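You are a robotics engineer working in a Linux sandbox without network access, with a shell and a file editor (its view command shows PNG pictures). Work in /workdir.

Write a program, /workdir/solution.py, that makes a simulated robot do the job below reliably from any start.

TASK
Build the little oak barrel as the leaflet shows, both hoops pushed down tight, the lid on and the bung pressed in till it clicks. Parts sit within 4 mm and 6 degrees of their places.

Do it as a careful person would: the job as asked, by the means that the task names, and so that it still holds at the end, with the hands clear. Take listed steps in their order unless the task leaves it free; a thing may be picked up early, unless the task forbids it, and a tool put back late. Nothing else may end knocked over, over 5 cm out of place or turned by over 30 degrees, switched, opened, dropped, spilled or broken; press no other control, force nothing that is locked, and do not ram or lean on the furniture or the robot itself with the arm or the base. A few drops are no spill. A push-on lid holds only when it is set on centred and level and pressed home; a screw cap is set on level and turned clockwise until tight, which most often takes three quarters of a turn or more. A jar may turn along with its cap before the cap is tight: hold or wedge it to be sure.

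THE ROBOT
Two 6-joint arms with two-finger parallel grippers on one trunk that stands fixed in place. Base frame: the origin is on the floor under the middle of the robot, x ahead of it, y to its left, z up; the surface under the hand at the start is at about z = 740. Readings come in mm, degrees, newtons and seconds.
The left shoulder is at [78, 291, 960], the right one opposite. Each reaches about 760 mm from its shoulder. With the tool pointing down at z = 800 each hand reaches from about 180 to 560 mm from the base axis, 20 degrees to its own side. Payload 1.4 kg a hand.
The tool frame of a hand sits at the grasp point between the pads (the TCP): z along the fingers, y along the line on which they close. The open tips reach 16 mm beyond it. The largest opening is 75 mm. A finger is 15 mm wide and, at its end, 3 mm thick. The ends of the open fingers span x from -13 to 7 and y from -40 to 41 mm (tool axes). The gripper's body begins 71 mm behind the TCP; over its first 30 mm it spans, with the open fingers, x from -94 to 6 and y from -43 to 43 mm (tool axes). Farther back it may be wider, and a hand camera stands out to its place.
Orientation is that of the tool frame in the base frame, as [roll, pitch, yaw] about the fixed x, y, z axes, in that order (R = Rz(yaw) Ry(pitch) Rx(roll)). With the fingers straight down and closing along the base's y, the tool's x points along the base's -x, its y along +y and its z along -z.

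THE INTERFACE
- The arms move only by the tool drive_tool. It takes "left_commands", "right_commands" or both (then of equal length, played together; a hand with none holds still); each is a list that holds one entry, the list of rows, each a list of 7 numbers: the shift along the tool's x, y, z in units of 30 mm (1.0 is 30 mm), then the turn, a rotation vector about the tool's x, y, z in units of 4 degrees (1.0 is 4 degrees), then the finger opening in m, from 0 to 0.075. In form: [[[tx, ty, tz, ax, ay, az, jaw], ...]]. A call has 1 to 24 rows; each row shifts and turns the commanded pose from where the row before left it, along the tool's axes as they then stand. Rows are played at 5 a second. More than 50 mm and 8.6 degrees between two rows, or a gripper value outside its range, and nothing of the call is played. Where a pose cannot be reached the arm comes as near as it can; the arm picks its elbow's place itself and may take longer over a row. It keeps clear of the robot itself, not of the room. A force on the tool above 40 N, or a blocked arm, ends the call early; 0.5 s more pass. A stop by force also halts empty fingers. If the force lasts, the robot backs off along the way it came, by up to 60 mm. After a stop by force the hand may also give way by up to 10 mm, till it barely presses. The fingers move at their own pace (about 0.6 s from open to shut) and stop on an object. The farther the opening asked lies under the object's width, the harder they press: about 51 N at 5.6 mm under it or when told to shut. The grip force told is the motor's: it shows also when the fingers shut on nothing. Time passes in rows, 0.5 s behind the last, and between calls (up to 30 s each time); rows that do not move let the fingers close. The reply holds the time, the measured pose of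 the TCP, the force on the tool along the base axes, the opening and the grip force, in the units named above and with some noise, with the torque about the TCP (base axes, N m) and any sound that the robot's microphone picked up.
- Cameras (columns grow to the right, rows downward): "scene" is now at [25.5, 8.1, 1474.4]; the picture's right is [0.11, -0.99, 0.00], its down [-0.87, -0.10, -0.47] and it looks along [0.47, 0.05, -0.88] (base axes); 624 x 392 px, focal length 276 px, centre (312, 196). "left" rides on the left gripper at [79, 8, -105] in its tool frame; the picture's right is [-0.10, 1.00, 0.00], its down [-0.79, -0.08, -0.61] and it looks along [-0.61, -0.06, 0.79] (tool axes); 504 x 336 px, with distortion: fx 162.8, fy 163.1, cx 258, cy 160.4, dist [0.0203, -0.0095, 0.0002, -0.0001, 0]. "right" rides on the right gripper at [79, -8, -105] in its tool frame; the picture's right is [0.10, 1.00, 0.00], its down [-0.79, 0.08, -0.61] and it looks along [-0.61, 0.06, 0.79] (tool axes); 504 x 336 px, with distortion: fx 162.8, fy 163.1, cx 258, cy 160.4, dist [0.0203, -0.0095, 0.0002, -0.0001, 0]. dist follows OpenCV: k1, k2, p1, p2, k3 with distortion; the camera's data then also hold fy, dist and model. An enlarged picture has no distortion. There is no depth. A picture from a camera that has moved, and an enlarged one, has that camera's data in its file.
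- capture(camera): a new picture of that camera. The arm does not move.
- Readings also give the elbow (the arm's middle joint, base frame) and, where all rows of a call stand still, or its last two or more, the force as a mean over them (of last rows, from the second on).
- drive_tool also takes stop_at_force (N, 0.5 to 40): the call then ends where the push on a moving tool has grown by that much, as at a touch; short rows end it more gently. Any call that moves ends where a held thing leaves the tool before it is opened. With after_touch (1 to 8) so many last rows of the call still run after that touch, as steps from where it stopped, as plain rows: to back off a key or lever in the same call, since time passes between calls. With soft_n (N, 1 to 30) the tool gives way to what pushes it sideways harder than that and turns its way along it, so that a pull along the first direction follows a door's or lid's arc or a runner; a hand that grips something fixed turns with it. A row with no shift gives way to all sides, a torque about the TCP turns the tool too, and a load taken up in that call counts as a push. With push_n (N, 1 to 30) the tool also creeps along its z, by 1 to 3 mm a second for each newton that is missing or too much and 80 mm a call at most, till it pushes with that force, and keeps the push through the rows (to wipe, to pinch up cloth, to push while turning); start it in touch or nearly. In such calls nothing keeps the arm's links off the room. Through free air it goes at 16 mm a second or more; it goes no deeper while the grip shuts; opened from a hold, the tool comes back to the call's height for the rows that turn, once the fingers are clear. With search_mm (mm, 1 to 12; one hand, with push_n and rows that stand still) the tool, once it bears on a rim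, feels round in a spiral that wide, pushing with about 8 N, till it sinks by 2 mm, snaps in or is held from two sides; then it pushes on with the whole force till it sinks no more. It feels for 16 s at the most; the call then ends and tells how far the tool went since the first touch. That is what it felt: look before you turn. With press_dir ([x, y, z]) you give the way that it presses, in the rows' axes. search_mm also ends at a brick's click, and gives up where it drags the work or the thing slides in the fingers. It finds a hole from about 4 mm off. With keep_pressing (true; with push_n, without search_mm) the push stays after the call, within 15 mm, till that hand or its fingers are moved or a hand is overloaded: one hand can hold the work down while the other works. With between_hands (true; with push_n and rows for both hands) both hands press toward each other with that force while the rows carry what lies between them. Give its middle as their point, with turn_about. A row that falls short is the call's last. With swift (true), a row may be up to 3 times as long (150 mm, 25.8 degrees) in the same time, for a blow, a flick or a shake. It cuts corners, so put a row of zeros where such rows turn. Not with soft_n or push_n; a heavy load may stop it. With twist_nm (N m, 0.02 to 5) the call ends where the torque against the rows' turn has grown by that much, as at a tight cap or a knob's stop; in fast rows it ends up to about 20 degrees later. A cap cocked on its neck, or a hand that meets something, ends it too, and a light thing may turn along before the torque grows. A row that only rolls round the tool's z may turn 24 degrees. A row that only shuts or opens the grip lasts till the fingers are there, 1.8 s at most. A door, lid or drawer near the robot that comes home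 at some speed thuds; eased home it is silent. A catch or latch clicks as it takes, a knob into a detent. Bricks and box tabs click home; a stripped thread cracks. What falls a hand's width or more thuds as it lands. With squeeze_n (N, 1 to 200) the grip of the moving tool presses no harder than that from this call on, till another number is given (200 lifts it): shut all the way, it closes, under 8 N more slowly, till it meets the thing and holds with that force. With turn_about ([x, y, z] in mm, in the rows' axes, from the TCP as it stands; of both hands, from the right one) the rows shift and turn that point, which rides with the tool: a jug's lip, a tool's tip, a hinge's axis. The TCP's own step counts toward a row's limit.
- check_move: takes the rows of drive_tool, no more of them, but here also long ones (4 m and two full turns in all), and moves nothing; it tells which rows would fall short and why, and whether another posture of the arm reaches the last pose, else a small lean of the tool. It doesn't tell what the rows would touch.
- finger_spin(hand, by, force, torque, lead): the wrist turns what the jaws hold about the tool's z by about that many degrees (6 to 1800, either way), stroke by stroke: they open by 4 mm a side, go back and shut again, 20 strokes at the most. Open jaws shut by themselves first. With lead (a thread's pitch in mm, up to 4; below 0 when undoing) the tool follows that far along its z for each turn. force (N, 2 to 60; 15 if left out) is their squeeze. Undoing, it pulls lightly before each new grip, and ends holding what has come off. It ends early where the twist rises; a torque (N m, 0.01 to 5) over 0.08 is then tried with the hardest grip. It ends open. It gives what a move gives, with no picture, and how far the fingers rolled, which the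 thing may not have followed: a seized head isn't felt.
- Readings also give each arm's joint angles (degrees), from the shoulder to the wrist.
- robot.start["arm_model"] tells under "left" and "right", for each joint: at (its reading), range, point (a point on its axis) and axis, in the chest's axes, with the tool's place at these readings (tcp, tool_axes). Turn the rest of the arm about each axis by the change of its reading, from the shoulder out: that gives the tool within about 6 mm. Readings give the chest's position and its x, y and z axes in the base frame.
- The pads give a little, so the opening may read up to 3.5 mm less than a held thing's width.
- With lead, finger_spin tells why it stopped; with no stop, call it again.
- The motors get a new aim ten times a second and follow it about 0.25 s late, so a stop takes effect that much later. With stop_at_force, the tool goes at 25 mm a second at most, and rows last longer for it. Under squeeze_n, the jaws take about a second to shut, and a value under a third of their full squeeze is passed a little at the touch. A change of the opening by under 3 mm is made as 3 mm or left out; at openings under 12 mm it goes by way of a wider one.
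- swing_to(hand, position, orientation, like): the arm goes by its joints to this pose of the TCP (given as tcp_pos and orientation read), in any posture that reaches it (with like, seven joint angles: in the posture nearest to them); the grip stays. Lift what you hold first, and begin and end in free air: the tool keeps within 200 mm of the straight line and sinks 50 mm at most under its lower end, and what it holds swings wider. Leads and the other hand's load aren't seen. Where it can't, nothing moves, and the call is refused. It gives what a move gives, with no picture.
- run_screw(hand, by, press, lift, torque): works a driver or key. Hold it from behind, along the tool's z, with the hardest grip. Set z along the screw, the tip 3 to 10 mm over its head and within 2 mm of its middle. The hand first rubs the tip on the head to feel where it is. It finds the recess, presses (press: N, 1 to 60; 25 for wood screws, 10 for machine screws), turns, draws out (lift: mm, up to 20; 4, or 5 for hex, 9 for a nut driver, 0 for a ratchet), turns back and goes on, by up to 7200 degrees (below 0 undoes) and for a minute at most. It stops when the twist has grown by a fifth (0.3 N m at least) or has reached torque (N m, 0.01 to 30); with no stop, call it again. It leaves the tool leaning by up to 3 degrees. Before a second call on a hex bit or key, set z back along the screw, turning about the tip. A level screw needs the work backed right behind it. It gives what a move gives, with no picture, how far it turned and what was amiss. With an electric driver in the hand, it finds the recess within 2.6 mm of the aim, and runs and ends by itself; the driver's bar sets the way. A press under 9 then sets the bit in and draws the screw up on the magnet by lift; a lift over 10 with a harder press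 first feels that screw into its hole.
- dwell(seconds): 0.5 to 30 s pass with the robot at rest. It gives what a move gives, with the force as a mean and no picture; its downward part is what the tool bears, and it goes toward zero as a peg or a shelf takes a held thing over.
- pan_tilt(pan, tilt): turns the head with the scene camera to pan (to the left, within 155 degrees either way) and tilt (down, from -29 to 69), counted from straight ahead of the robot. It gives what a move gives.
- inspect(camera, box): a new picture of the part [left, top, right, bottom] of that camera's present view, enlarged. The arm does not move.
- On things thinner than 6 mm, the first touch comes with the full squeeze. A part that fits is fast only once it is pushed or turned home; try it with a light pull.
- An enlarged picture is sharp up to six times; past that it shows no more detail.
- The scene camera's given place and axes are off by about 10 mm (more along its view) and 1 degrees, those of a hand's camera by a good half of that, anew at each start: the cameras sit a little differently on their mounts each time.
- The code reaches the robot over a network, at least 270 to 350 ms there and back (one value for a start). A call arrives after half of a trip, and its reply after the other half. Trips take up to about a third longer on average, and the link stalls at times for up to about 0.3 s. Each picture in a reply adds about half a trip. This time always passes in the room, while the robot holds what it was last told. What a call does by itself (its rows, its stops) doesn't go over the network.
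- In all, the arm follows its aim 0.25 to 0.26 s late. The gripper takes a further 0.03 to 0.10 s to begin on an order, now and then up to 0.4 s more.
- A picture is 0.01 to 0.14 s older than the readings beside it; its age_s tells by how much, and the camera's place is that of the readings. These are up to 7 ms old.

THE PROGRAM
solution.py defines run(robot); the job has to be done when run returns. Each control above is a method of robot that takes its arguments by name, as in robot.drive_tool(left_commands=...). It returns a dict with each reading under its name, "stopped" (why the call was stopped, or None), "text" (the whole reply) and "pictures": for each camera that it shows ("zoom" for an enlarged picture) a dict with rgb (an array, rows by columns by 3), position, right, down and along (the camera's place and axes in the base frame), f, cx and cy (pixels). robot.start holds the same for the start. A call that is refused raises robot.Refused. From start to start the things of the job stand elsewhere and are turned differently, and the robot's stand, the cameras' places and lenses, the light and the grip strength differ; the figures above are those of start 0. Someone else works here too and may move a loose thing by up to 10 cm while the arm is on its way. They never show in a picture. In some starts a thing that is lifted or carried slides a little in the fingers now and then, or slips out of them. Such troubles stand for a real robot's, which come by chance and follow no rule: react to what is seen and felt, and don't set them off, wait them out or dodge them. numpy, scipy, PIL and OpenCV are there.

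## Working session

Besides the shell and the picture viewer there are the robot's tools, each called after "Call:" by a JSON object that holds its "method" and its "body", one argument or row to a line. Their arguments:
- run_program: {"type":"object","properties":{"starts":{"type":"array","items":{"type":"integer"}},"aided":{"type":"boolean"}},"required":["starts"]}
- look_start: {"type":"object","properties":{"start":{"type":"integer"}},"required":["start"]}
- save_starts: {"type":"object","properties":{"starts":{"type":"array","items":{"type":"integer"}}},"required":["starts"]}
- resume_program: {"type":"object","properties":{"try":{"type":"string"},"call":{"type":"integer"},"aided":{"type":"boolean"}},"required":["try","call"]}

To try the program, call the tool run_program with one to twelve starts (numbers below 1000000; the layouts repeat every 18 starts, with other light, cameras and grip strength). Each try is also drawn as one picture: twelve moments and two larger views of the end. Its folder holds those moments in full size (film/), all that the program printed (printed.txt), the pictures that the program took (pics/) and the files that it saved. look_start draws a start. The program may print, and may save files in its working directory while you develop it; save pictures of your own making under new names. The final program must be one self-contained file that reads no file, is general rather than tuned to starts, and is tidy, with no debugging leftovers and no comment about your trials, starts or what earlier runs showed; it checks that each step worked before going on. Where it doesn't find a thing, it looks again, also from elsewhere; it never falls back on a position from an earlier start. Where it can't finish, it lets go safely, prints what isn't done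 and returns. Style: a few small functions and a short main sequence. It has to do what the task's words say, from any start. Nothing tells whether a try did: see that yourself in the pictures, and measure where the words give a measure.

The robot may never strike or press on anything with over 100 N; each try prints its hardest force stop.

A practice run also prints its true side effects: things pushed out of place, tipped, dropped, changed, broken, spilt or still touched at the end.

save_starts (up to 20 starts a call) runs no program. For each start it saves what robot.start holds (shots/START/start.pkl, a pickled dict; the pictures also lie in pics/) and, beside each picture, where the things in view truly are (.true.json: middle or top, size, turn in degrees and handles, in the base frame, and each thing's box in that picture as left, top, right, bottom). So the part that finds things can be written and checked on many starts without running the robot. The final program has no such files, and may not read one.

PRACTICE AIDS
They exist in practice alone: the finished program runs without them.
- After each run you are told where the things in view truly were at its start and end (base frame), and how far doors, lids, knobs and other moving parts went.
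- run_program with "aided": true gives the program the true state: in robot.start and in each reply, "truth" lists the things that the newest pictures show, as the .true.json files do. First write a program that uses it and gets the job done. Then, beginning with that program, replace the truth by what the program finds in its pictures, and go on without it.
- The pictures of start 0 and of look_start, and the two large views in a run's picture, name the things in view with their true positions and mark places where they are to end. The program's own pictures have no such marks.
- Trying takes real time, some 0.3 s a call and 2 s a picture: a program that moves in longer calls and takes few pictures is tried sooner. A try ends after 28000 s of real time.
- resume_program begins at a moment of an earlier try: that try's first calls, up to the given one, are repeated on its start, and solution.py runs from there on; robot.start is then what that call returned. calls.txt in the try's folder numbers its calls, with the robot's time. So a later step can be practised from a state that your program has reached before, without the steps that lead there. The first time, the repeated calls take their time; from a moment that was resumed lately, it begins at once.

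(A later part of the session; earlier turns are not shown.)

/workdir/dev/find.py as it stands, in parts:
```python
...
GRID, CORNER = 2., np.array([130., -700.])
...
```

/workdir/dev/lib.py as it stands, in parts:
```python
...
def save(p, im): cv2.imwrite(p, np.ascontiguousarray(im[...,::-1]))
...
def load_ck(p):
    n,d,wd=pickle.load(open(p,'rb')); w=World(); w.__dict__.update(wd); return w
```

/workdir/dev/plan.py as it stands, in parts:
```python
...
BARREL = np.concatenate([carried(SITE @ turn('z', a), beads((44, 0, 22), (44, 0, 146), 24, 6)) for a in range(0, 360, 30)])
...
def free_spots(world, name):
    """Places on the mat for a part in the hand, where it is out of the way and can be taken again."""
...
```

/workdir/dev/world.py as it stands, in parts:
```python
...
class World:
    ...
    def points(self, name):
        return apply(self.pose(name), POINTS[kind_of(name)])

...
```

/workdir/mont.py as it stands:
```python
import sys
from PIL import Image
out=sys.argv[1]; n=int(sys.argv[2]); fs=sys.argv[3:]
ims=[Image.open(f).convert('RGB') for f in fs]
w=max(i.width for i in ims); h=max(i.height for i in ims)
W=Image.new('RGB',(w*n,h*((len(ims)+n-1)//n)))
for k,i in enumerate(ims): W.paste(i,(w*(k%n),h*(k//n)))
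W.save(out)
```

Call:
{"method": "run_program", "body": {
  "starts": [30,31,32,33,34,35,36,37,38,39,40,41]
}}

```text
start 30: the program ran to its end; ended at 884 s after 510 calls; force stops 0; side effects: none; picture: runs/044_start30/film.png
truly, at the start (base frame, mm): barrel foot middle [476.0, 63.0, 752.0], turned -125.0 degrees; oak stave middle [259.0, -68.0, 751.0], turned -156.0 degrees; oak stave middle [277.0, -148.0, 751.0], turned -152.0 degrees; oak stave middle [247.0, -218.0, 751.0], turned -176.0 degrees; oak stave middle [284.0, -358.0, 751.0], turned 129.0 degrees; oak stave middle [275.0, 156.0, 751.0], turned -164.0 degrees; oak stave middle [264.0, 289.0, 751.0], turned -158.0 degrees; oak stave middle [275.0, 373.0, 751.0], turned 122.0 degrees; oak stave middle [315.0, 466.0, 751.0], turned 161.0 degrees; large hoop middle [460.0, 259.0, 748.0], turned -162.0 degrees; small hoop middle [527.0, 430.0, 748.0], turned 7.0 degrees; barrel lid middle [465.0, -109.0, 755.0], turned -26.0 degrees; cork bung middle [437.0, -291.0, 755.0], turned -15.0 degrees; barrel leaflet middle [699.0, 84.0, 873.0], turned -95.0 degrees
truly, at the end (base frame, mm): barrel foot middle [336.0, -3.0, 752.0], turned -112.0 degrees; oak stave middle [315.0, -52.0, 824.0], turned -112.0 degrees; oak stave middle [384.0, -23.0, 824.0], turned -22.0 degrees; oak stave middle [356.0, -52.0, 824.0], turned -67.0 degrees; oak stave middle [287.0, -23.0, 824.0], turned -157.0 degrees; oak stave middle [384.0, 17.0, 824.0], turned 23.0 degrees; oak stave middle [356.0, 46.0, 824.0], turned 68.0 degrees; oak stave middle [315.0, 46.0, 824.0], turned 113.0 degrees; oak stave middle [287.0, 17.0, 824.0], turned 158.0 degrees; large hoop middle [336.0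, -3.0, 866.0], turned 83.0 degrees; small hoop middle [336.0, -3.0, 890.0], turned -91.0 degrees; barrel lid middle [336.0, -2.0, 912.0], turned -67.0 degrees; cork bung middle [336.0, -2.0, 917.0], turned 7.0 degrees; folded teal t-shirt middle [353.0, -681.0, 771.0], turned -89.0 degrees; folded teal t-shirt middle [344.0, -678.0, 750.0], turned -91.0 degrees
Trying again: the foot is not where it was
The barrel is built.

start 31: the program ran to its end; ended at 831 s after 495 calls; force stops 0; side effects: none; picture: runs/044_start31/film.png
truly, at the start (base frame, mm): barrel foot middle [471.0, 76.0, 752.0], turned -42.0 degrees; oak stave middle [343.0, -66.0, 751.0], turned -149.0 degrees; oak stave middle [329.0, -143.0, 751.0], turned -153.0 degrees; oak stave middle [299.0, -237.0, 751.0], turned -172.0 degrees; oak stave middle [313.0, -340.0, 751.0], turned 136.0 degrees; oak stave middle [308.0, 208.0, 751.0], turned -154.0 degrees; oak stave middle [304.0, 280.0, 751.0], turned -149.0 degrees; oak stave middle [341.0, 369.0, 751.0], turned 117.0 degrees; oak stave middle [390.0, 493.0, 751.0], turned -173.0 degrees; large hoop middle [508.0, 255.0, 748.0], turned 179.0 degrees; small hoop middle [625.0, 418.0, 748.0], turned -10.0 degrees; barrel lid middle [485.0, -173.0, 755.0], turned -176.0 degrees; cork bung middle [487.0, -317.0, 755.0], turned 178.0 degrees; barrel leaflet middle [741.0, 3.0, 873.0], turned -81.0 degrees
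truly, at the end (base frame, mm): barrel foot middle [326.0, -11.0, 752.0], turned -23.0 degrees; oak stave middle [277.0, -30.0, 824.0], turned -158.0 degrees; oak stave middle [375.0, -31.0, 824.0], turned -23.0 degrees; oak stave middle [346.0, -59.0, 824.0], turned -68.0 degrees; oak stave middle [306.0, -59.0, 824.0], turned -113.0 degrees; oak stave middle [375.0, 9.0, 824.0], turned 22.0 degrees; oak stave middle [347.0, 38.0, 824.0], turned 67.0 degrees; oak stave middle [307.0, 38.0, 824.0], turned 112.0 degrees; oak stave middle [278.0, 10.0, 824.0], turned 157.0 degrees; large hoop middle [326.0, -11.0, 865.0], turned 64.0 degrees; small hoop middle [326.0, -11.0, 890.0], turned -91.0 degrees; barrel lid middle [326.0, -9.0, 912.0], turned 157.0 degrees; cork bung middle [326.0, -9.0, 917.0], turned 65.0 degrees; folded teal t-shirt middle [403.0, -681.0, 771.0], turned -89.0 degrees; folded teal t-shirt middle [394.0, -678.0, 750.0], turned -91.0 degrees
The barrel is built.

start 32: the program ran to its end; ended at 895 s after 509 calls; force stops 0; side effects: none; picture: runs/044_start32/film.png
truly, at the start (base frame, mm): barrel foot middle [351.0, -32.0, 752.0], turned -12.0 degrees; oak stave middle [277.0, -167.0, 751.0], turned -159.0 degrees; oak stave middle [278.0, -250.0, 751.0], turned -156.0 degrees; oak stave middle [270.0, -326.0, 751.0], turned -178.0 degrees; oak stave middle [298.0, -458.0, 751.0], turned 159.0 degrees; oak stave middle [275.0, 112.0, 751.0], turned -154.0 degrees; oak stave middle [259.0, 187.0, 751.0], turned -147.0 degrees; oak stave middle [264.0, 275.0, 751.0], turned 120.0 degrees; oak stave middle [255.0, 354.0, 751.0], turned 154.0 degrees; large hoop middle [481.0, 192.0, 748.0], turned -8.0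 degrees; small hoop middle [483.0, 366.0, 748.0], turned 162.0 degrees; barrel lid middle [472.0, -328.0, 755.0], turned 106.0 degrees; cork bung middle [514.0, -155.0, 755.0], turned -55.0 degrees; barrel leaflet middle [694.0, 8.0, 873.0], turned -94.0 degrees
truly, at the end (base frame, mm): barrel foot middle [320.0, -11.0, 752.0], turned -23.0 degrees; oak stave middle [369.0, -31.0, 824.0], turned -24.0 degrees; oak stave middle [340.0, -59.0, 824.0], turned -69.0 degrees; oak stave middle [300.0, -59.0, 824.0], turned -113.0 degrees; oak stave middle [272.0, -30.0, 824.0], turned -158.0 degrees; oak stave middle [272.0, 10.0, 824.0], turned 157.0 degrees; oak stave middle [369.0, 9.0, 824.0], turned 21.0 degrees; oak stave middle [341.0, 38.0, 824.0], turned 66.0 degrees; oak stave middle [301.0, 38.0, 824.0], turned 112.0 degrees; large hoop middle [321.0, -10.0, 865.0], turned 14.0 degrees; small hoop middle [321.0, -10.0, 890.0], turned 62.0 degrees; barrel lid middle [322.0, -10.0, 912.0], turned 157.0 degrees; cork bung middle [322.0, -10.0, 917.0], turned -168.0 degrees
Trying again: stopped in row 10 (right hand): the held thing left the tool; the commanded pose is now the measured one
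The barrel is built.

start 33: the program ran to its end; ended at 166 s after 92 calls; force stops 0; side effects: none; picture: runs/044_start33/film.png
truly, at the start (base frame, mm): barrel foot middle [273.0, -37.0, 752.0], turned -7.0 degrees; oak stave middle [304.0, -159.0, 751.0], turned -163.0 degrees; oak stave middle [273.0, -242.0, 751.0], turned -151.0 degrees; oak stave middle [248.0, -328.0, 751.0], turned -167.0 degrees; oak stave middle [275.0, -406.0, 751.0], turned 152.0 degrees; oak stave middle [270.0, 93.0, 751.0], turned -154.0 degrees; oak stave middle [317.0, 193.0, 751.0], turned -154.0 degrees; oak stave middle [244.0, 277.0, 751.0], turned 118.0 degrees; oak stave middle [271.0, 354.0, 751.0], turned 166.0 degrees; large hoop middle [462.0, 59.0, 748.0], turned 163.0 degrees; small hoop middle [459.0, 360.0, 748.0], turned -85.0 degrees; barrel lid middle [474.0, -214.0, 755.0], turned -110.0 degrees; cork bung middle [414.0, -536.0, 755.0], turned 64.0 degrees; barrel leaflet middle [666.0, -55.0, 873.0], turned -90.0 degrees
truly, at the end (base frame, mm): barrel foot middle [273.0, -37.0, 752.0], turned -7.0 degrees; oak stave middle [304.0, -159.0, 751.0], turned -163.0 degrees; oak stave middle [273.0, -242.0, 751.0], turned -151.0 degrees; oak stave middle [248.0, -328.0, 751.0], turned -167.0 degrees; oak stave middle [275.0, -406.0, 751.0], turned 152.0 degrees; oak stave middle [270.0, 93.0, 751.0], turned -154.0 degrees; oak stave middle [317.0, 193.0, 751.0], turned 81.0 degrees; oak stave middle [244.0, 277.0, 751.0], turned 82.0 degrees; oak stave middle [268.0, 378.0, 751.0], turned 7.0 degrees; large hoop middle [318.0, 277.0, 760.0], turned -146.0 degrees; small hoop middle [459.0, 360.0, 748.0], turned -85.0 degrees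; barrel lid middle [474.0, -214.0, 755.0], turned -110.0 degrees; cork bung middle [414.0, -536.0, 755.0], turned 64.0 degrees
Trying again: no room to put the large hoop aside
Trying again: no room to put the large hoop aside
Trying again: no room to put the large hoop aside
Trying again: no room to put the large hoop aside
Trying again: no room to put the large hoop aside
Trying again: no room to put the large hoop aside
Not done: foot, staves, large hoop, small hoop, lid, bung

start 34: the program ran to its end; ended at 863 s after 505 calls; force stops 0; side effects: none; picture: runs/044_start34/film.png
truly, at the start (base frame, mm): barrel foot middle [456.0, -64.0, 752.0], turned -99.0 degrees; oak stave middle [275.0, 69.0, 751.0], turned -118.0 degrees; oak stave middle [281.0, -121.0, 751.0], turned -174.0 degrees; oak stave middle [252.0, -234.0, 751.0], turned -172.0 degrees; oak stave middle [263.0, -309.0, 751.0], turned 155.0 degrees; oak stave middle [257.0, 191.0, 751.0], turned -159.0 degrees; oak stave middle [266.0, 302.0, 751.0], turned -151.0 degrees; oak stave middle [275.0, 373.0, 751.0], turned 122.0 degrees; oak stave middle [335.0, 510.0, 751.0], turned 160.0 degrees; large hoop middle [460.0, 216.0, 748.0], turned 161.0 degrees; small hoop middle [541.0, 484.0, 748.0], turned 24.0 degrees; barrel lid middle [454.0, -238.0, 755.0], turned 68.0 degrees; cork bung middle [296.0, -391.0, 755.0], turned -96.0 degrees; barrel leaflet middle [664.0, 4.0, 873.0], turned -93.0 degrees
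truly, at the end (base frame, mm): barrel foot middle [322.0, 2.0, 752.0], turned -112.0 degrees; oak stave middle [273.0, -18.0, 824.0], turned -157.0 degrees; oak stave middle [370.0, -17.0, 824.0], turned -22.0 degrees; oak stave middle [342.0, -46.0, 824.0], turned -67.0 degrees; oak stave middle [302.0, -47.0, 824.0], turned -112.0 degrees; oak stave middle [370.0, 23.0, 824.0], turned 23.0 degrees; oak stave middle [341.0, 51.0, 824.0], turned 68.0 degrees; oak stave middle [301.0, 51.0, 824.0], turned 113.0 degrees; oak stave middle [273.0, 22.0, 824.0], turned 158.0 degrees; large hoop middle [322.0, 2.0, 865.0], turned -177.0 degrees; small hoop middle [322.0, 2.0, 890.0], turned -73.0 degrees; barrel lid middle [323.0, 2.0, 912.0], turned 114.0 degrees; cork bung middle [323.0, 2.0, 917.0], turned 108.0 degrees; folded teal t-shirt middle [353.0, -681.0, 771.0], turned -89.0 degrees; folded teal t-shirt middle [344.0, -678.0, 750.0], turned -91.0 degrees
The barrel is built.

start 35: the program ran to its end; ended at 950 s after 540 calls; force stops 0; side effects: none; picture: runs/044_start35/film.png
truly, at the start (base frame, mm): barrel foot middle [506.0, 11.0, 752.0], turned -95.0 degrees; oak stave middle [369.0, -121.0, 751.0], turned -156.0 degrees; oak stave middle [381.0, -202.0, 751.0], turned -152.0 degrees; oak stave middle [391.0, -280.0, 751.0], turned -171.0 degrees; oak stave middle [467.0, -391.0, 751.0], turned 123.0 degrees; oak stave middle [383.0, 136.0, 751.0], turned -161.0 degrees; oak stave middle [361.0, 242.0, 751.0], turned -152.0 degrees; oak stave middle [381.0, 315.0, 751.0], turned 120.0 degrees; oak stave middle [378.0, 409.0, 751.0], turned 175.0 degrees; large hoop middle [560.0, 216.0, 748.0], turned -174.0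 degrees; small hoop middle [569.0, 429.0, 748.0], turned -117.0 degrees; barrel lid middle [549.0, -152.0, 755.0], turned 66.0 degrees; cork bung middle [619.0, -322.0, 755.0], turned 6.0 degrees; barrel leaflet middle [749.0, 72.0, 873.0], turned -90.0 degrees
truly, at the end (base frame, mm): barrel foot middle [315.0, -2.0, 752.0], turned -112.0 degrees; oak stave middle [266.0, -22.0, 824.0], turned -157.0 degrees; oak stave middle [364.0, -22.0, 824.0], turned -22.0 degrees; oak stave middle [335.0, -51.0, 824.0], turned -67.0 degrees; oak stave middle [295.0, -51.0, 824.0], turned -112.0 degrees; oak stave middle [364.0, 18.0, 824.0], turned 23.0 degrees; oak stave middle [335.0, 47.0, 824.0], turned 68.0 degrees; oak stave middle [295.0, 47.0, 824.0], turned 113.0 degrees; oak stave middle [266.0, 18.0, 824.0], turned 158.0 degrees; large hoop middle [315.0, -2.0, 865.0], turned 135.0 degrees; small hoop middle [315.0, -2.0, 890.0], turned -154.0 degrees; barrel lid middle [316.0, -1.0, 912.0], turned 112.0 degrees; cork bung middle [316.0, 0.0, 917.0], turned 137.0 degrees
Trying again: stopped in row 5 (right hand): the held thing left the tool; the commanded pose is now the measured one
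Trying again: stopped in row 4 (right hand): the held thing left the tool; the commanded pose is now the measured one
Trying again: stopped in row 11 (left hand): the held thing left the tool; the commanded pose is now the measured one
The barrel is built.

start 36: the program ran to its end; ended at 907 s after 518 calls; force stops 0; side effects: none; picture: runs/044_start36/film.png
truly, at the start (base frame, mm): barrel foot middle [521.0, 122.0, 752.0], turned 107.0 degrees; oak stave middle [401.0, -5.0, 751.0], turned -153.0 degrees; oak stave middle [416.0, -94.0, 751.0], turned -151.0 degrees; oak stave middle [432.0, -176.0, 751.0], turned -178.0 degrees; oak stave middle [344.0, -257.0, 751.0], turned 152.0 degrees; oak stave middle [378.0, 261.0, 751.0], turned -160.0 degrees; oak stave middle [381.0, 339.0, 751.0], turned -146.0 degrees; oak stave middle [393.0, 419.0, 751.0], turned 120.0 degrees; oak stave middle [417.0, 540.0, 751.0], turned 150.0 degrees; large hoop middle [560.0, 312.0, 748.0], turned 173.0 degrees; small hoop middle [626.0, 507.0, 748.0], turned 6.0 degrees; barrel lid middle [570.0, -55.0, 755.0], turned 2.0 degrees; cork bung middle [462.0, -398.0, 755.0], turned 97.0 degrees
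truly, at the end (base frame, mm): barrel foot middle [323.0, 13.0, 752.0], turned 114.0 degrees; oak stave middle [275.0, -9.0, 824.0], turned -156.0 degrees; oak stave middle [304.0, -36.0, 824.0], turned -111.0 degrees; oak stave middle [372.0, -6.0, 824.0], turned -21.0 degrees; oak stave middle [344.0, -35.0, 824.0], turned -66.0 degrees; oak stave middle [371.0, 35.0, 824.0], turned 24.0 degrees; oak stave middle [341.0, 62.0, 824.0], turned 69.0 degrees; oak stave middle [301.0, 61.0, 824.0], turned 114.0 degrees; oak stave middle [273.0, 31.0, 824.0], turned 159.0 degrees; large hoop middle [323.0, 13.0, 865.0], turned 49.0 degrees; small hoop middle [323.0, 13.0, 890.0], turned -106.0 degrees; barrel lid middle [324.0, 14.0, 912.0], turned -66.0 degrees; cork bung middle [324.0, 14.0, 917.0], turned -63.0 degrees; folded teal t-shirt middle [453.0, -631.0, 771.0], turned -89.0 degrees; folded teal t-shirt middle [444.0, -628.0, 750.0], turned -91.0 degrees
Trying again: stopped in row 9 (left hand): the held thing left the tool; the commanded pose is now the measured one
The barrel is built.

start 37: the program ran to its end; ended at 759 s after 435 calls; force stops 0; side effects: ab stave4 on the floor; picture: runs/044_start37/film.png
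truly, at the start (base frame, mm): barrel foot middle [377.0, -24.0, 752.0], turned -180.0 degrees; oak stave middle [284.0, -167.0, 751.0], turned -154.0 degrees; oak stave middle [243.0, -242.0, 751.0], turned -152.0 degrees; oak stave middle [249.0, -320.0, 751.0], turned -173.0 degrees; oak stave middle [319.0, -450.0, 751.0], turned 169.0 degrees; oak stave middle [291.0, 106.0, 751.0], turned -151.0 degrees; oak stave middle [267.0, 181.0, 751.0], turned -145.0 degrees; oak stave middle [278.0, 265.0, 751.0], turned 119.0 degrees; oak stave middle [282.0, 379.0, 751.0], turned 160.0 degrees; large hoop middle [476.0, 134.0, 748.0], turned 177.0 degrees; small hoop middle [485.0, 294.0, 748.0], turned 168.0 degrees; barrel lid middle [458.0, -229.0, 755.0], turned -79.0 degrees; cork bung middle [567.0, -275.0, 755.0], turned 42.0 degrees; barrel leaflet middle [681.0, 3.0, 873.0], turned -88.0 degrees
truly, at the end (base frame, mm): barrel foot middle [317.0, 1.0, 752.0], turned 158.0 degrees; oak stave middle [369.0, -20.0, 824.0], turned -22.0 degrees; oak stave middle [339.0, -50.0, 824.0], turned -67.0 degrees; oak stave middle [296.0, -50.0, 824.0], turned -112.0 degrees; oak stave middle [266.0, -20.0, 824.0], turned -157.0 degrees; oak stave middle [538.0, 567.0, 11.0], turned 68.0 degrees; oak stave middle [369.0, 23.0, 824.0], turned 23.0 degrees; oak stave middle [338.0, 53.0, 824.0], turned 68.0 degrees; oak stave middle [295.0, 52.0, 824.0], turned 113.0 degrees; large hoop middle [476.0, 134.0, 748.0], turned 177.0 degrees; small hoop middle [485.0, 294.0, 748.0], turned 168.0 degrees; barrel lid middle [458.0, -229.0, 755.0], turned -79.0 degrees; cork bung middle [567.0, -275.0, 755.0], turned 42.0 degrees
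Trying again: stopped in row 6 (left hand): the held thing left the tool; the commanded pose is now the measured one
Trying again: a stave is missing
Trying again: a stave is missing
Trying again: a stave is missing
Trying again: a stave is missing
Trying again: a stave is missing
Trying again: a stave is missing
Not done: staves, large hoop, small hoop, lid, bung

start 38: the program ran to its end; ended at 887 s after 517 calls; force stops 0; side effects: none; picture: runs/044_start38/film.png
truly, at the start (base frame, mm): barrel foot middle [478.0, -69.0, 752.0], turned -120.0 degrees; oak stave middle [376.0, -207.0, 751.0], turned -147.0 degrees; oak stave middle [374.0, -282.0, 751.0], turned -150.0 degrees; oak stave middle [354.0, -374.0, 751.0], turned 175.0 degrees; oak stave middle [350.0, -458.0, 751.0], turned 151.0 degrees; oak stave middle [332.0, 64.0, 751.0], turned -156.0 degrees; oak stave middle [303.0, 136.0, 751.0], turned -150.0 degrees; oak stave middle [329.0, 216.0, 751.0], turned 115.0 degrees; oak stave middle [336.0, 354.0, 751.0], turned -177.0 degrees; large hoop middle [507.0, 101.0, 748.0], turned 175.0 degrees; small hoop middle [579.0, 368.0, 748.0], turned 29.0 degrees; barrel lid middle [559.0, -344.0, 755.0], turned -119.0 degrees; cork bung middle [296.0, -546.0, 755.0], turned 109.0 degrees
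truly, at the end (base frame, mm): barrel foot middle [333.0, -3.0, 752.0], turned -113.0 degrees; oak stave middle [382.0, -24.0, 824.0], turned -23.0 degrees; oak stave middle [353.0, -52.0, 824.0], turned -68.0 degrees; oak stave middle [313.0, -52.0, 824.0], turned -113.0 degrees; oak stave middle [285.0, -23.0, 824.0], turned -158.0 degrees; oak stave middle [313.0, 45.0, 824.0], turned 112.0 degrees; oak stave middle [382.0, 17.0, 824.0], turned 22.0 degrees; oak stave middle [354.0, 45.0, 824.0], turned 67.0 degrees; oak stave middle [285.0, 17.0, 824.0], turned 157.0 degrees; large hoop middle [333.0, -3.0, 865.0], turned -163.0 degrees; small hoop middle [333.0, -3.0, 890.0], turned -56.0 degrees; barrel lid middle [334.0, -3.0, 912.0], turned -69.0 degrees; cork bung middle [334.0, -2.0, 917.0], turned -45.0 degrees
Trying again: stopped in row 6 (right hand): the held thing left the tool; the commanded pose is now the measured one
Trying again: stopped in row 5 (right hand): the held thing left the tool; the commanded pose is now the measured one
The barrel is built.

start 39: the program ran to its end; ended at 823 s after 491 calls; force stops 0; side effects: none; picture: runs/044_start39/film.png
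truly, at the start (base frame, mm): barrel foot middle [320.0, 93.0, 752.0], turned 86.0 degrees; oak stave middle [315.0, -59.0, 751.0], turned -148.0 degrees; oak stave middle [273.0, -153.0, 751.0], turned -151.0 degrees; oak stave middle [279.0, -235.0, 751.0], turned -170.0 degrees; oak stave middle [400.0, -355.0, 751.0], turned 152.0 degrees; oak stave middle [248.0, 211.0, 751.0], turned -144.0 degrees; oak stave middle [259.0, 297.0, 751.0], turned -141.0 degrees; oak stave middle [272.0, 377.0, 751.0], turned 122.0 degrees; oak stave middle [310.0, 480.0, 751.0], turned 147.0 degrees; large hoop middle [494.0, 151.0, 748.0], turned -172.0 degrees; small hoop middle [480.0, 362.0, 748.0], turned 10.0 degrees; barrel lid middle [516.0, -87.0, 755.0], turned 89.0 degrees; cork bung middle [426.0, -123.0, 755.0], turned 174.0 degrees; barrel leaflet middle [696.0, 105.0, 873.0], turned -94.0 degrees
truly, at the end (base frame, mm): barrel foot middle [329.0, -8.0, 752.0], turned 67.0 degrees; oak stave middle [349.0, -57.0, 824.0], turned -68.0 degrees; oak stave middle [377.0, -28.0, 824.0], turned -23.0 degrees; oak stave middle [308.0, -56.0, 824.0], turned -113.0 degrees; oak stave middle [280.0, -28.0, 824.0], turned -158.0 degrees; oak stave middle [378.0, 12.0, 824.0], turned 22.0 degrees; oak stave middle [349.0, 41.0, 824.0], turned 67.0 degrees; oak stave middle [309.0, 41.0, 824.0], turned 112.0 degrees; oak stave middle [281.0, 13.0, 824.0], turned 157.0 degrees; large hoop middle [329.0, -8.0, 865.0], turned -148.0 degrees; small hoop middle [329.0, -8.0, 890.0], turned -87.0 degrees; barrel lid middle [330.0, -7.0, 912.0], turned 111.0 degrees; cork bung middle [330.0, -7.0, 917.0], turned -94.0 degrees; folded teal t-shirt middle [353.0, -681.0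, 771.0], turned -89.0 degrees; folded teal t-shirt middle [344.0, -678.0, 750.0], turned -91.0 degrees
Trying again: the small hoop is not where it was
The barrel is built.

start 40: the program ran to its end; ended at 900 s after 528 calls; force stops 0; side effects: none; picture: runs/044_start40/film.png
truly, at the start (base frame, mm): barrel foot middle [315.0, -60.0, 752.0], turned 85.0 degrees; oak stave middle [338.0, -186.0, 751.0], turned -159.0 degrees; oak stave middle [300.0, -300.0, 751.0], turned -148.0 degrees; oak stave middle [310.0, -375.0, 751.0], turned -177.0 degrees; oak stave middle [384.0, -485.0, 751.0], turned 165.0 degrees; oak stave middle [309.0, 51.0, 751.0], turned -148.0 degrees; oak stave middle [362.0, 138.0, 751.0], turned -148.0 degrees; oak stave middle [338.0, 224.0, 751.0], turned 126.0 degrees; oak stave middle [327.0, 335.0, 751.0], turned 147.0 degrees; large hoop middle [534.0, 145.0, 748.0], turned -170.0 degrees; small hoop middle [541.0, 346.0, 748.0], turned 26.0 degrees; barrel lid middle [538.0, -135.0, 755.0], turned -42.0 degrees; cork bung middle [617.0, -365.0, 755.0], turned -24.0 degrees
truly, at the end (base frame, mm): barrel foot middle [333.0, 4.0, 752.0], turned 68.0 degrees; oak stave middle [382.0, -16.0, 824.0], turned -22.0 degrees; oak stave middle [354.0, -45.0, 824.0], turned -67.0 degrees; oak stave middle [314.0, -45.0, 824.0], turned -112.0 degrees; oak stave middle [285.0, -17.0, 824.0], turned -157.0 degrees; oak stave middle [285.0, 23.0, 824.0], turned 158.0 degrees; oak stave middle [382.0, 24.0, 824.0], turned 23.0 degrees; oak stave middle [353.0, 52.0, 824.0], turned 68.0 degrees; oak stave middle [313.0, 52.0, 824.0], turned 113.0 degrees; large hoop middle [334.0, 4.0, 865.0], turned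 168.0 degrees; small hoop middle [334.0, 4.0, 890.0], turned -73.0 degrees; barrel lid middle [335.0, 4.0, 912.0], turned -23.0 degrees; cork bung middle [335.0, 4.0, 917.0], turned -18.0 degrees
Trying again: the foot is not where it was
The barrel is built.

start 41: the program ran to its end; ended at 837 s after 495 calls; force stops 0; side effects: none; picture: runs/044_start41/film.png
truly, at the start (base frame, mm): barrel foot middle [449.0, -87.0, 752.0], turned -178.0 degrees; oak stave middle [375.0, -206.0, 751.0], turned -157.0 degrees; oak stave middle [342.0, -286.0, 751.0], turned -158.0 degrees; oak stave middle [332.0, -367.0, 751.0], turned -176.0 degrees; oak stave middle [422.0, -506.0, 751.0], turned 161.0 degrees; oak stave middle [390.0, 37.0, 751.0], turned -150.0 degrees; oak stave middle [312.0, 126.0, 751.0], turned -157.0 degrees; oak stave middle [320.0, 218.0, 751.0], turned 130.0 degrees; oak stave middle [337.0, 331.0, 751.0], turned 168.0 degrees; large hoop middle [516.0, 152.0, 748.0], turned 173.0 degrees; small hoop middle [530.0, 337.0, 748.0], turned -92.0 degrees; barrel lid middle [530.0, -255.0, 755.0], turned -86.0 degrees; cork bung middle [486.0, -419.0, 755.0], turned -123.0 degrees; barrel leaflet middle [711.0, -74.0, 873.0], turned -86.0 degrees
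truly, at the end (base frame, mm): barrel foot middle [324.0, -2.0, 752.0], turned -157.0 degrees; oak stave middle [373.0, -21.0, 824.0], turned -22.0 degrees; oak stave middle [345.0, -50.0, 824.0], turned -67.0 degrees; oak stave middle [305.0, -50.0, 824.0], turned -112.0 degrees; oak stave middle [276.0, -22.0, 824.0], turned -157.0 degrees; oak stave middle [276.0, 18.0, 824.0], turned 158.0 degrees; oak stave middle [373.0, 19.0, 824.0], turned 23.0 degrees; oak stave middle [344.0, 47.0, 824.0], turned 68.0 degrees; oak stave middle [304.0, 47.0, 824.0], turned 113.0 degrees; large hoop middle [325.0, -1.0, 865.0], turned -163.0 degrees; small hoop middle [325.0, -1.0, 890.0], turned 168.0 degrees; barrel lid middle [325.0, -1.0, 912.0], turned -22.0 degrees; cork bung middle [325.0, -1.0, 917.0], turned -56.0 degrees
The barrel is built.
```

```bash
cd /workdir/runs; grep -v "scene" 044_start33/log.txt | cut -c1-260 | head -50; echo; grep -n -B14 -A22 "left the tool" 044_start37/log.txt | cut -c1-200 | head -60
```

```text
> survey
  [9] left camera: foot 73/18, lid 92/19, large 91/17, small 77/16, s0 85/17, s1 92/16, s2 44/18, s5 100/16, s7 100/17, left 98/9
  [10] right camera: foot 81/12, lid 84/10, large 89/13, s0 53/13, s1 45/14, s2 100/10, s3 99/10, s4 100/10, s6 100/10, bung 82/11, right 96
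  [12] left camera: foot 81/5, lid 89/8, large 92/6, small 87/4, s0 100/5, s1 100/4, s2 49/6, s3 62/7, s4 69/8, s6 56/7, bung 58/10, left 100, right 61/7
  [13] right camera: foot 82, lid 93, large 91, small 93/5, s0 60, s1 59/4, s2 100, s3 100, s5 63/5, s7 56/4, right 100
  [15] left camera: large 93/3, small 78, s0 90/3, s1 90/3, s5 100/3, s7 99/3, left 97
  [16] right camera: lid 94/4, s2 61/4, s3 99/4, s4 100/4, s6 100/4, bung 79/4, right 100
== foot [17] t=34.8
> put_aside large hoop
> take large hoop
< next_grip large hoop left [43.3 40.6 23.9] z [ 0.3 -0.1 -1. ] tried 1
  [20] left camera: large 82, left 94
  [22] left camera: large 88, left 92
    [23] left [503.  102.6 762.9] short [ 1.6  0.7 -1.1] F [0.1, -0.8, 0.6] gap 26.3
    [24] left [502.6 102.9 762.5] short  F [1.3, -1.2, 0.5] gap 2.1
  [26] left camera: lid 77, large 98, s2 91
TROUBLE [26] no room to put the large hoop aside 
    [27] left [501.5 103.1 828.3] short  F [-0.4, -1.2, -2.3] gap 2.1
  [31] left camera: foot 87, lid 94, large 96, small 100/3, s0 84, s1 98, s5 100, s7 100
> survey
== foot [38] t=69.5
> put_aside large hoop
TROUBLE [38] no room to put the large hoop aside 
    [39] left [308.9 339.6 959.7] short  F [0.7, -0.7, -0.2] gap 2.1
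  [43] left camera: foot 89, lid 91, large 97, small 97, s0 85, s1 95, s5 100, s7 100
> survey
== foot [50] t=88.8
> put_aside large hoop
TROUBLE [50] no room to put the large hoop aside 
    [51] left [309.1 339.2 958.5] short  F [1.3, 0.0, 0.4] gap 2.1
  [55] left camera: foot 88, lid 94, large 97, small 100, s0 82, s1 93, s5 100, s7 100
> survey
== foot [62] t=107.9
> put_aside large hoop
TROUBLE [62] no room to put the large hoop aside 
    [63] left [310.  339.4 960.3] short  F [1.3, -0.2, -0.8] gap 2.1
  [67] left camera: foot 80, lid 95, large 98, small 100, s0 82, s1 98, s5 100, s7 100
> survey
== foot [74] t=126.9
> put_aside large hoop
TROUBLE [74] no room to put the large hoop aside 
    [75] left [310.1 340.1 959.3] short  F [-0.3, -0.4, -1.0] gap 2.0
  [79] left camera: foot 92, lid 94, large 97, small 100, s0 80, s1 99, s5 100, s7 100
> survey
== foot [86] t=146.2
> put_aside large hoop
TROUBLE [86] no room to put the large hoop aside 
> let_go left
    [89] left [310.3 337.9 774.9] short [ 0.5 -1.8  3.5] F [0.9, -1.6, 4.7] gap 2.0
    [90] left [309.4 336.6 775.7] short  F [-1.7, -1.4, 3.1] gap 74.6

197-  [250] left camera: foot 54, lid 90, large 99, s1 65, s2 91, s3 58, s4 81, s6 77, s7 63
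198-  [252] left camera: foot 53, lid 90, large 98, s1 60, s2 91, s3 40, s4 81, s5 77, s6 76, bung 85
199-    [253] left [305.3 -48.2 899. ] short [ 0.2 -0.7  1.7] F [-0.3, 0.5, -0.7] gap 14.2
200-    [254] left [305.5 -46.5 890.9] short [0.  0.  1.2] F [0.5, 0.1, 1.5] gap 14.2
201-    [255] left [305.3 -46.2 890.5] short  F [0.5, -0.6, -0.1] gap 28.1
202-  [257] left camera: foot 58, lid 95, large 99, s2 87, s3 33, s4 100, s6 86, left 100
203-< insert stave 6 225 [ 1.2  0.2 -0.5 -0.1  1.  -0.2]
204-== staves [258] t=447.1
205-> take stave 0
206-< next_grip stave 0 left [9. 0. 1.] z [-1. -0. -0.] tried 1
207-  [261] left camera: s0 99, left 100
208-  [263] left camera: s0 99, left 99
209-    [264] left [397.8 440.3 761. ] short [-0.9 -0.1  0. ] F [-0.2, -0.3, 0.9] gap 66.1
210-    [265] left [397.2 440.8 760.7] short  F [0.0, -0.4, 0.8] gap 47.6
211:   !! [266] stopped in row 6 (left hand): the held thing left the tool
212:TROUBLE [266] stopped in row 6 (left hand): the held thing left the tool; the commanded pose is now the measured one 
213-   !! [267] heard: thud
214-    [267] left [397.2 440.6 828.4] short  F [1.4, 0.3, 0.0] gap 0.0
215-    [268] left [397.1 440.6 828.2] short  F [-0.7, 0.4, 0.0] gap 15.9
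216-> survey
217-< follow_barrel 0.89 [329.   -0.2 739.1   0.   -0.1  22. ]
218-  [277] scene: s5 100, bung 83
219-  [277] scene: small 74
220-  [277] scene: foot 61, lid 91, large 73, s1 93, s2 90, s3 98, s4 92, s6 91, s7 92
221-< find scene stave 0 0.55 NOT FOUND
222-  [280] left camera: foot 52, lid 95, large 77, small 73, s1 99, s2 95, s3 100, s4 65, s5 99, s6 97, s7 86, left 95
223-< find left camera stave 0 0.55 NOT FOUND
224-  [283] right camera: foot 47, lid 96, large 64, s1 96, s2 94, s3 99, s4 86, s6 88, s7 63, bung 84, right 91
225-< find right camera stave 0 0.55 NOT FOUND
226-  [286] left camera: foot 57, lid 100, large 68, small 70, s1 100, s2 68, s4 87, s6 96, bung 80, left 97
227-< find left camera stave 0 0.55 NOT FOUND
228-  [289] right camera: foot 60, lid 90, large 62, small 60, s1 83, s2 100, s3 100, s5 100, s6 74, s7 82, bung 93, right 96
229-< find right camera stave 0 0.55 NOT FOUND
230-== staves [290] t=501.9
231-> take stave 5
232-< next_grip stave 5 right [9. 0. 1.] z [-1. -0. -0.] tried 1
233-  [293] right camera: s5 99, right 100
234-  [295] right camera: s5 99, right 99
```

```bash
cd /workdir/runs/044_start37; grep -n "stave 0\|s0 " log.txt | cut -c1-170 | head -24; ls film; python3 /workdir/mont.py /tmp/m.png 2 o261.jpg o263.jpg o280.jpg o286.jpg; cd ../../dev; cat > s1.py <<'E'
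from lib import *
w=load_ck('/workdir/runs/044_start33/ck_t026.pkl')
print(len(list(free_spots(w,'large hoop'))))
im=np.dstack([w.mat*80]*3).astype(np.uint8)
for n in w.parent:
    for p in w.points(n):
        i,j=((p[:2]-CORNER)/GRID).astype(int); cv2.circle(im,(int(j),int(i)),1,(255,200,0),-1)
for p in np.r_[w.leaflet,BARREL]:
    i,j=((p[:2]-CORNER)/GRID).astype(int); cv2.circle(im,(int(j),int(i)),int(p[3]/2),(255,0,0),1)
save('/tmp/a.png',cv2.resize(im[::-1,::-1],None,fx=1.6,fy=1.6))
E
python3 s1.py
```

```text
9:< find scene stave 0 0.99 None [309.1 104.  751.3] x [-0. -0.  1.] z [-1. -0. -0.]
18:  [9] left camera: foot 71/30, lid 90/33, large 94/29, small 74/28, s0 100/28, s1 99/27, s2 100/24, s3 41/34, s4 100/25, bung 75/34, left 96/9
19:  [10] right camera: foot 66/12, lid 86/14, large 84/13, small 93/13, s0 51/13, s3 99/12, s5 99/13, s6 100/12, s7 100/12, bung 86/15, right 96/8
20:  [12] left camera: foot 65/6, lid 92/7, large 90/6, small 90/6, s0 96/6, s1 100/6, s3 52/7, s4 100/6, s5 83/8, s6 78/7, s7 42/7, bung 64/7, left 98
21:  [13] right camera: foot 70/5, lid 95/3, large 80/6, small 88/7, s0 58/5, s1 66/6, s2 64/7, s3 100/4, s4 62/6, s7 100/4, bung 81/3, right 99
22:  [15] left camera: large 90/4, small 90/4, s0 62/4, s1 95/4, s2 99/4, s4 100/4, left 95
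25:> put_aside stave 0
26:> take stave 0
27:< next_grip stave 0 left [9. 0. 1.] z [-1. -0. -0.] tried 1
28:  [20] left camera: foot 79, s0 99, s1 99, s4 52, left 93
29:  [22] left camera: foot 94, s0 99, s1 99, s4 45, left 95
32:  [26] left camera: foot 86, large 55, small 99, s0 90, s1 100, s4 42
33:> put_down stave 0 [400. 440. 751.]
34:  [29] left camera: large 100, small 37, s0 89, s2 100, s4 94
37:  [34] left camera: s0 99, s2 100, s4 97, left 100
57:  [61] left camera: foot 77, large 75, small 47, s0 95, s1 91, s2 91, s4 97
61:  [66] right camera: s0 92/10, s1 93/6, s2 85/10, s4 95/9
62:  [68] right camera: s0 85, s1 87, s2 94, s4 87
66:  [74] right camera: s0 80, s1 69, s2 88, s4 74
68:  [77] right camera: foot 88/3, large 90/4, small 86/4, s0 67/5, s1 71, s2 78/5, s4 58/4
69:  [79] right camera: foot 86, large 93, small 91, s0 66, s1 76, s2 69, s4 63
70:  [81] right camera: foot 91, large 92, small 87, s0 65, s1 78, s2 72, s4 66
74:  [86] right camera: foot 90, large 84, small 87, s0 30, s1 95, s2 69, s4 51, right 89
85:  [98] right camera: foot 78, large 96, small 82, s0 76, s1 92, s2 59, s3 84, s4 61
00_0s.png
01_41s.png
02_65s.png
03_101s.png
04_131s.png
05_188s.png
06_235s.png
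07_329s.png
08_411s.png
09_568s.png
10_664s.png
11_759s.png
0
```

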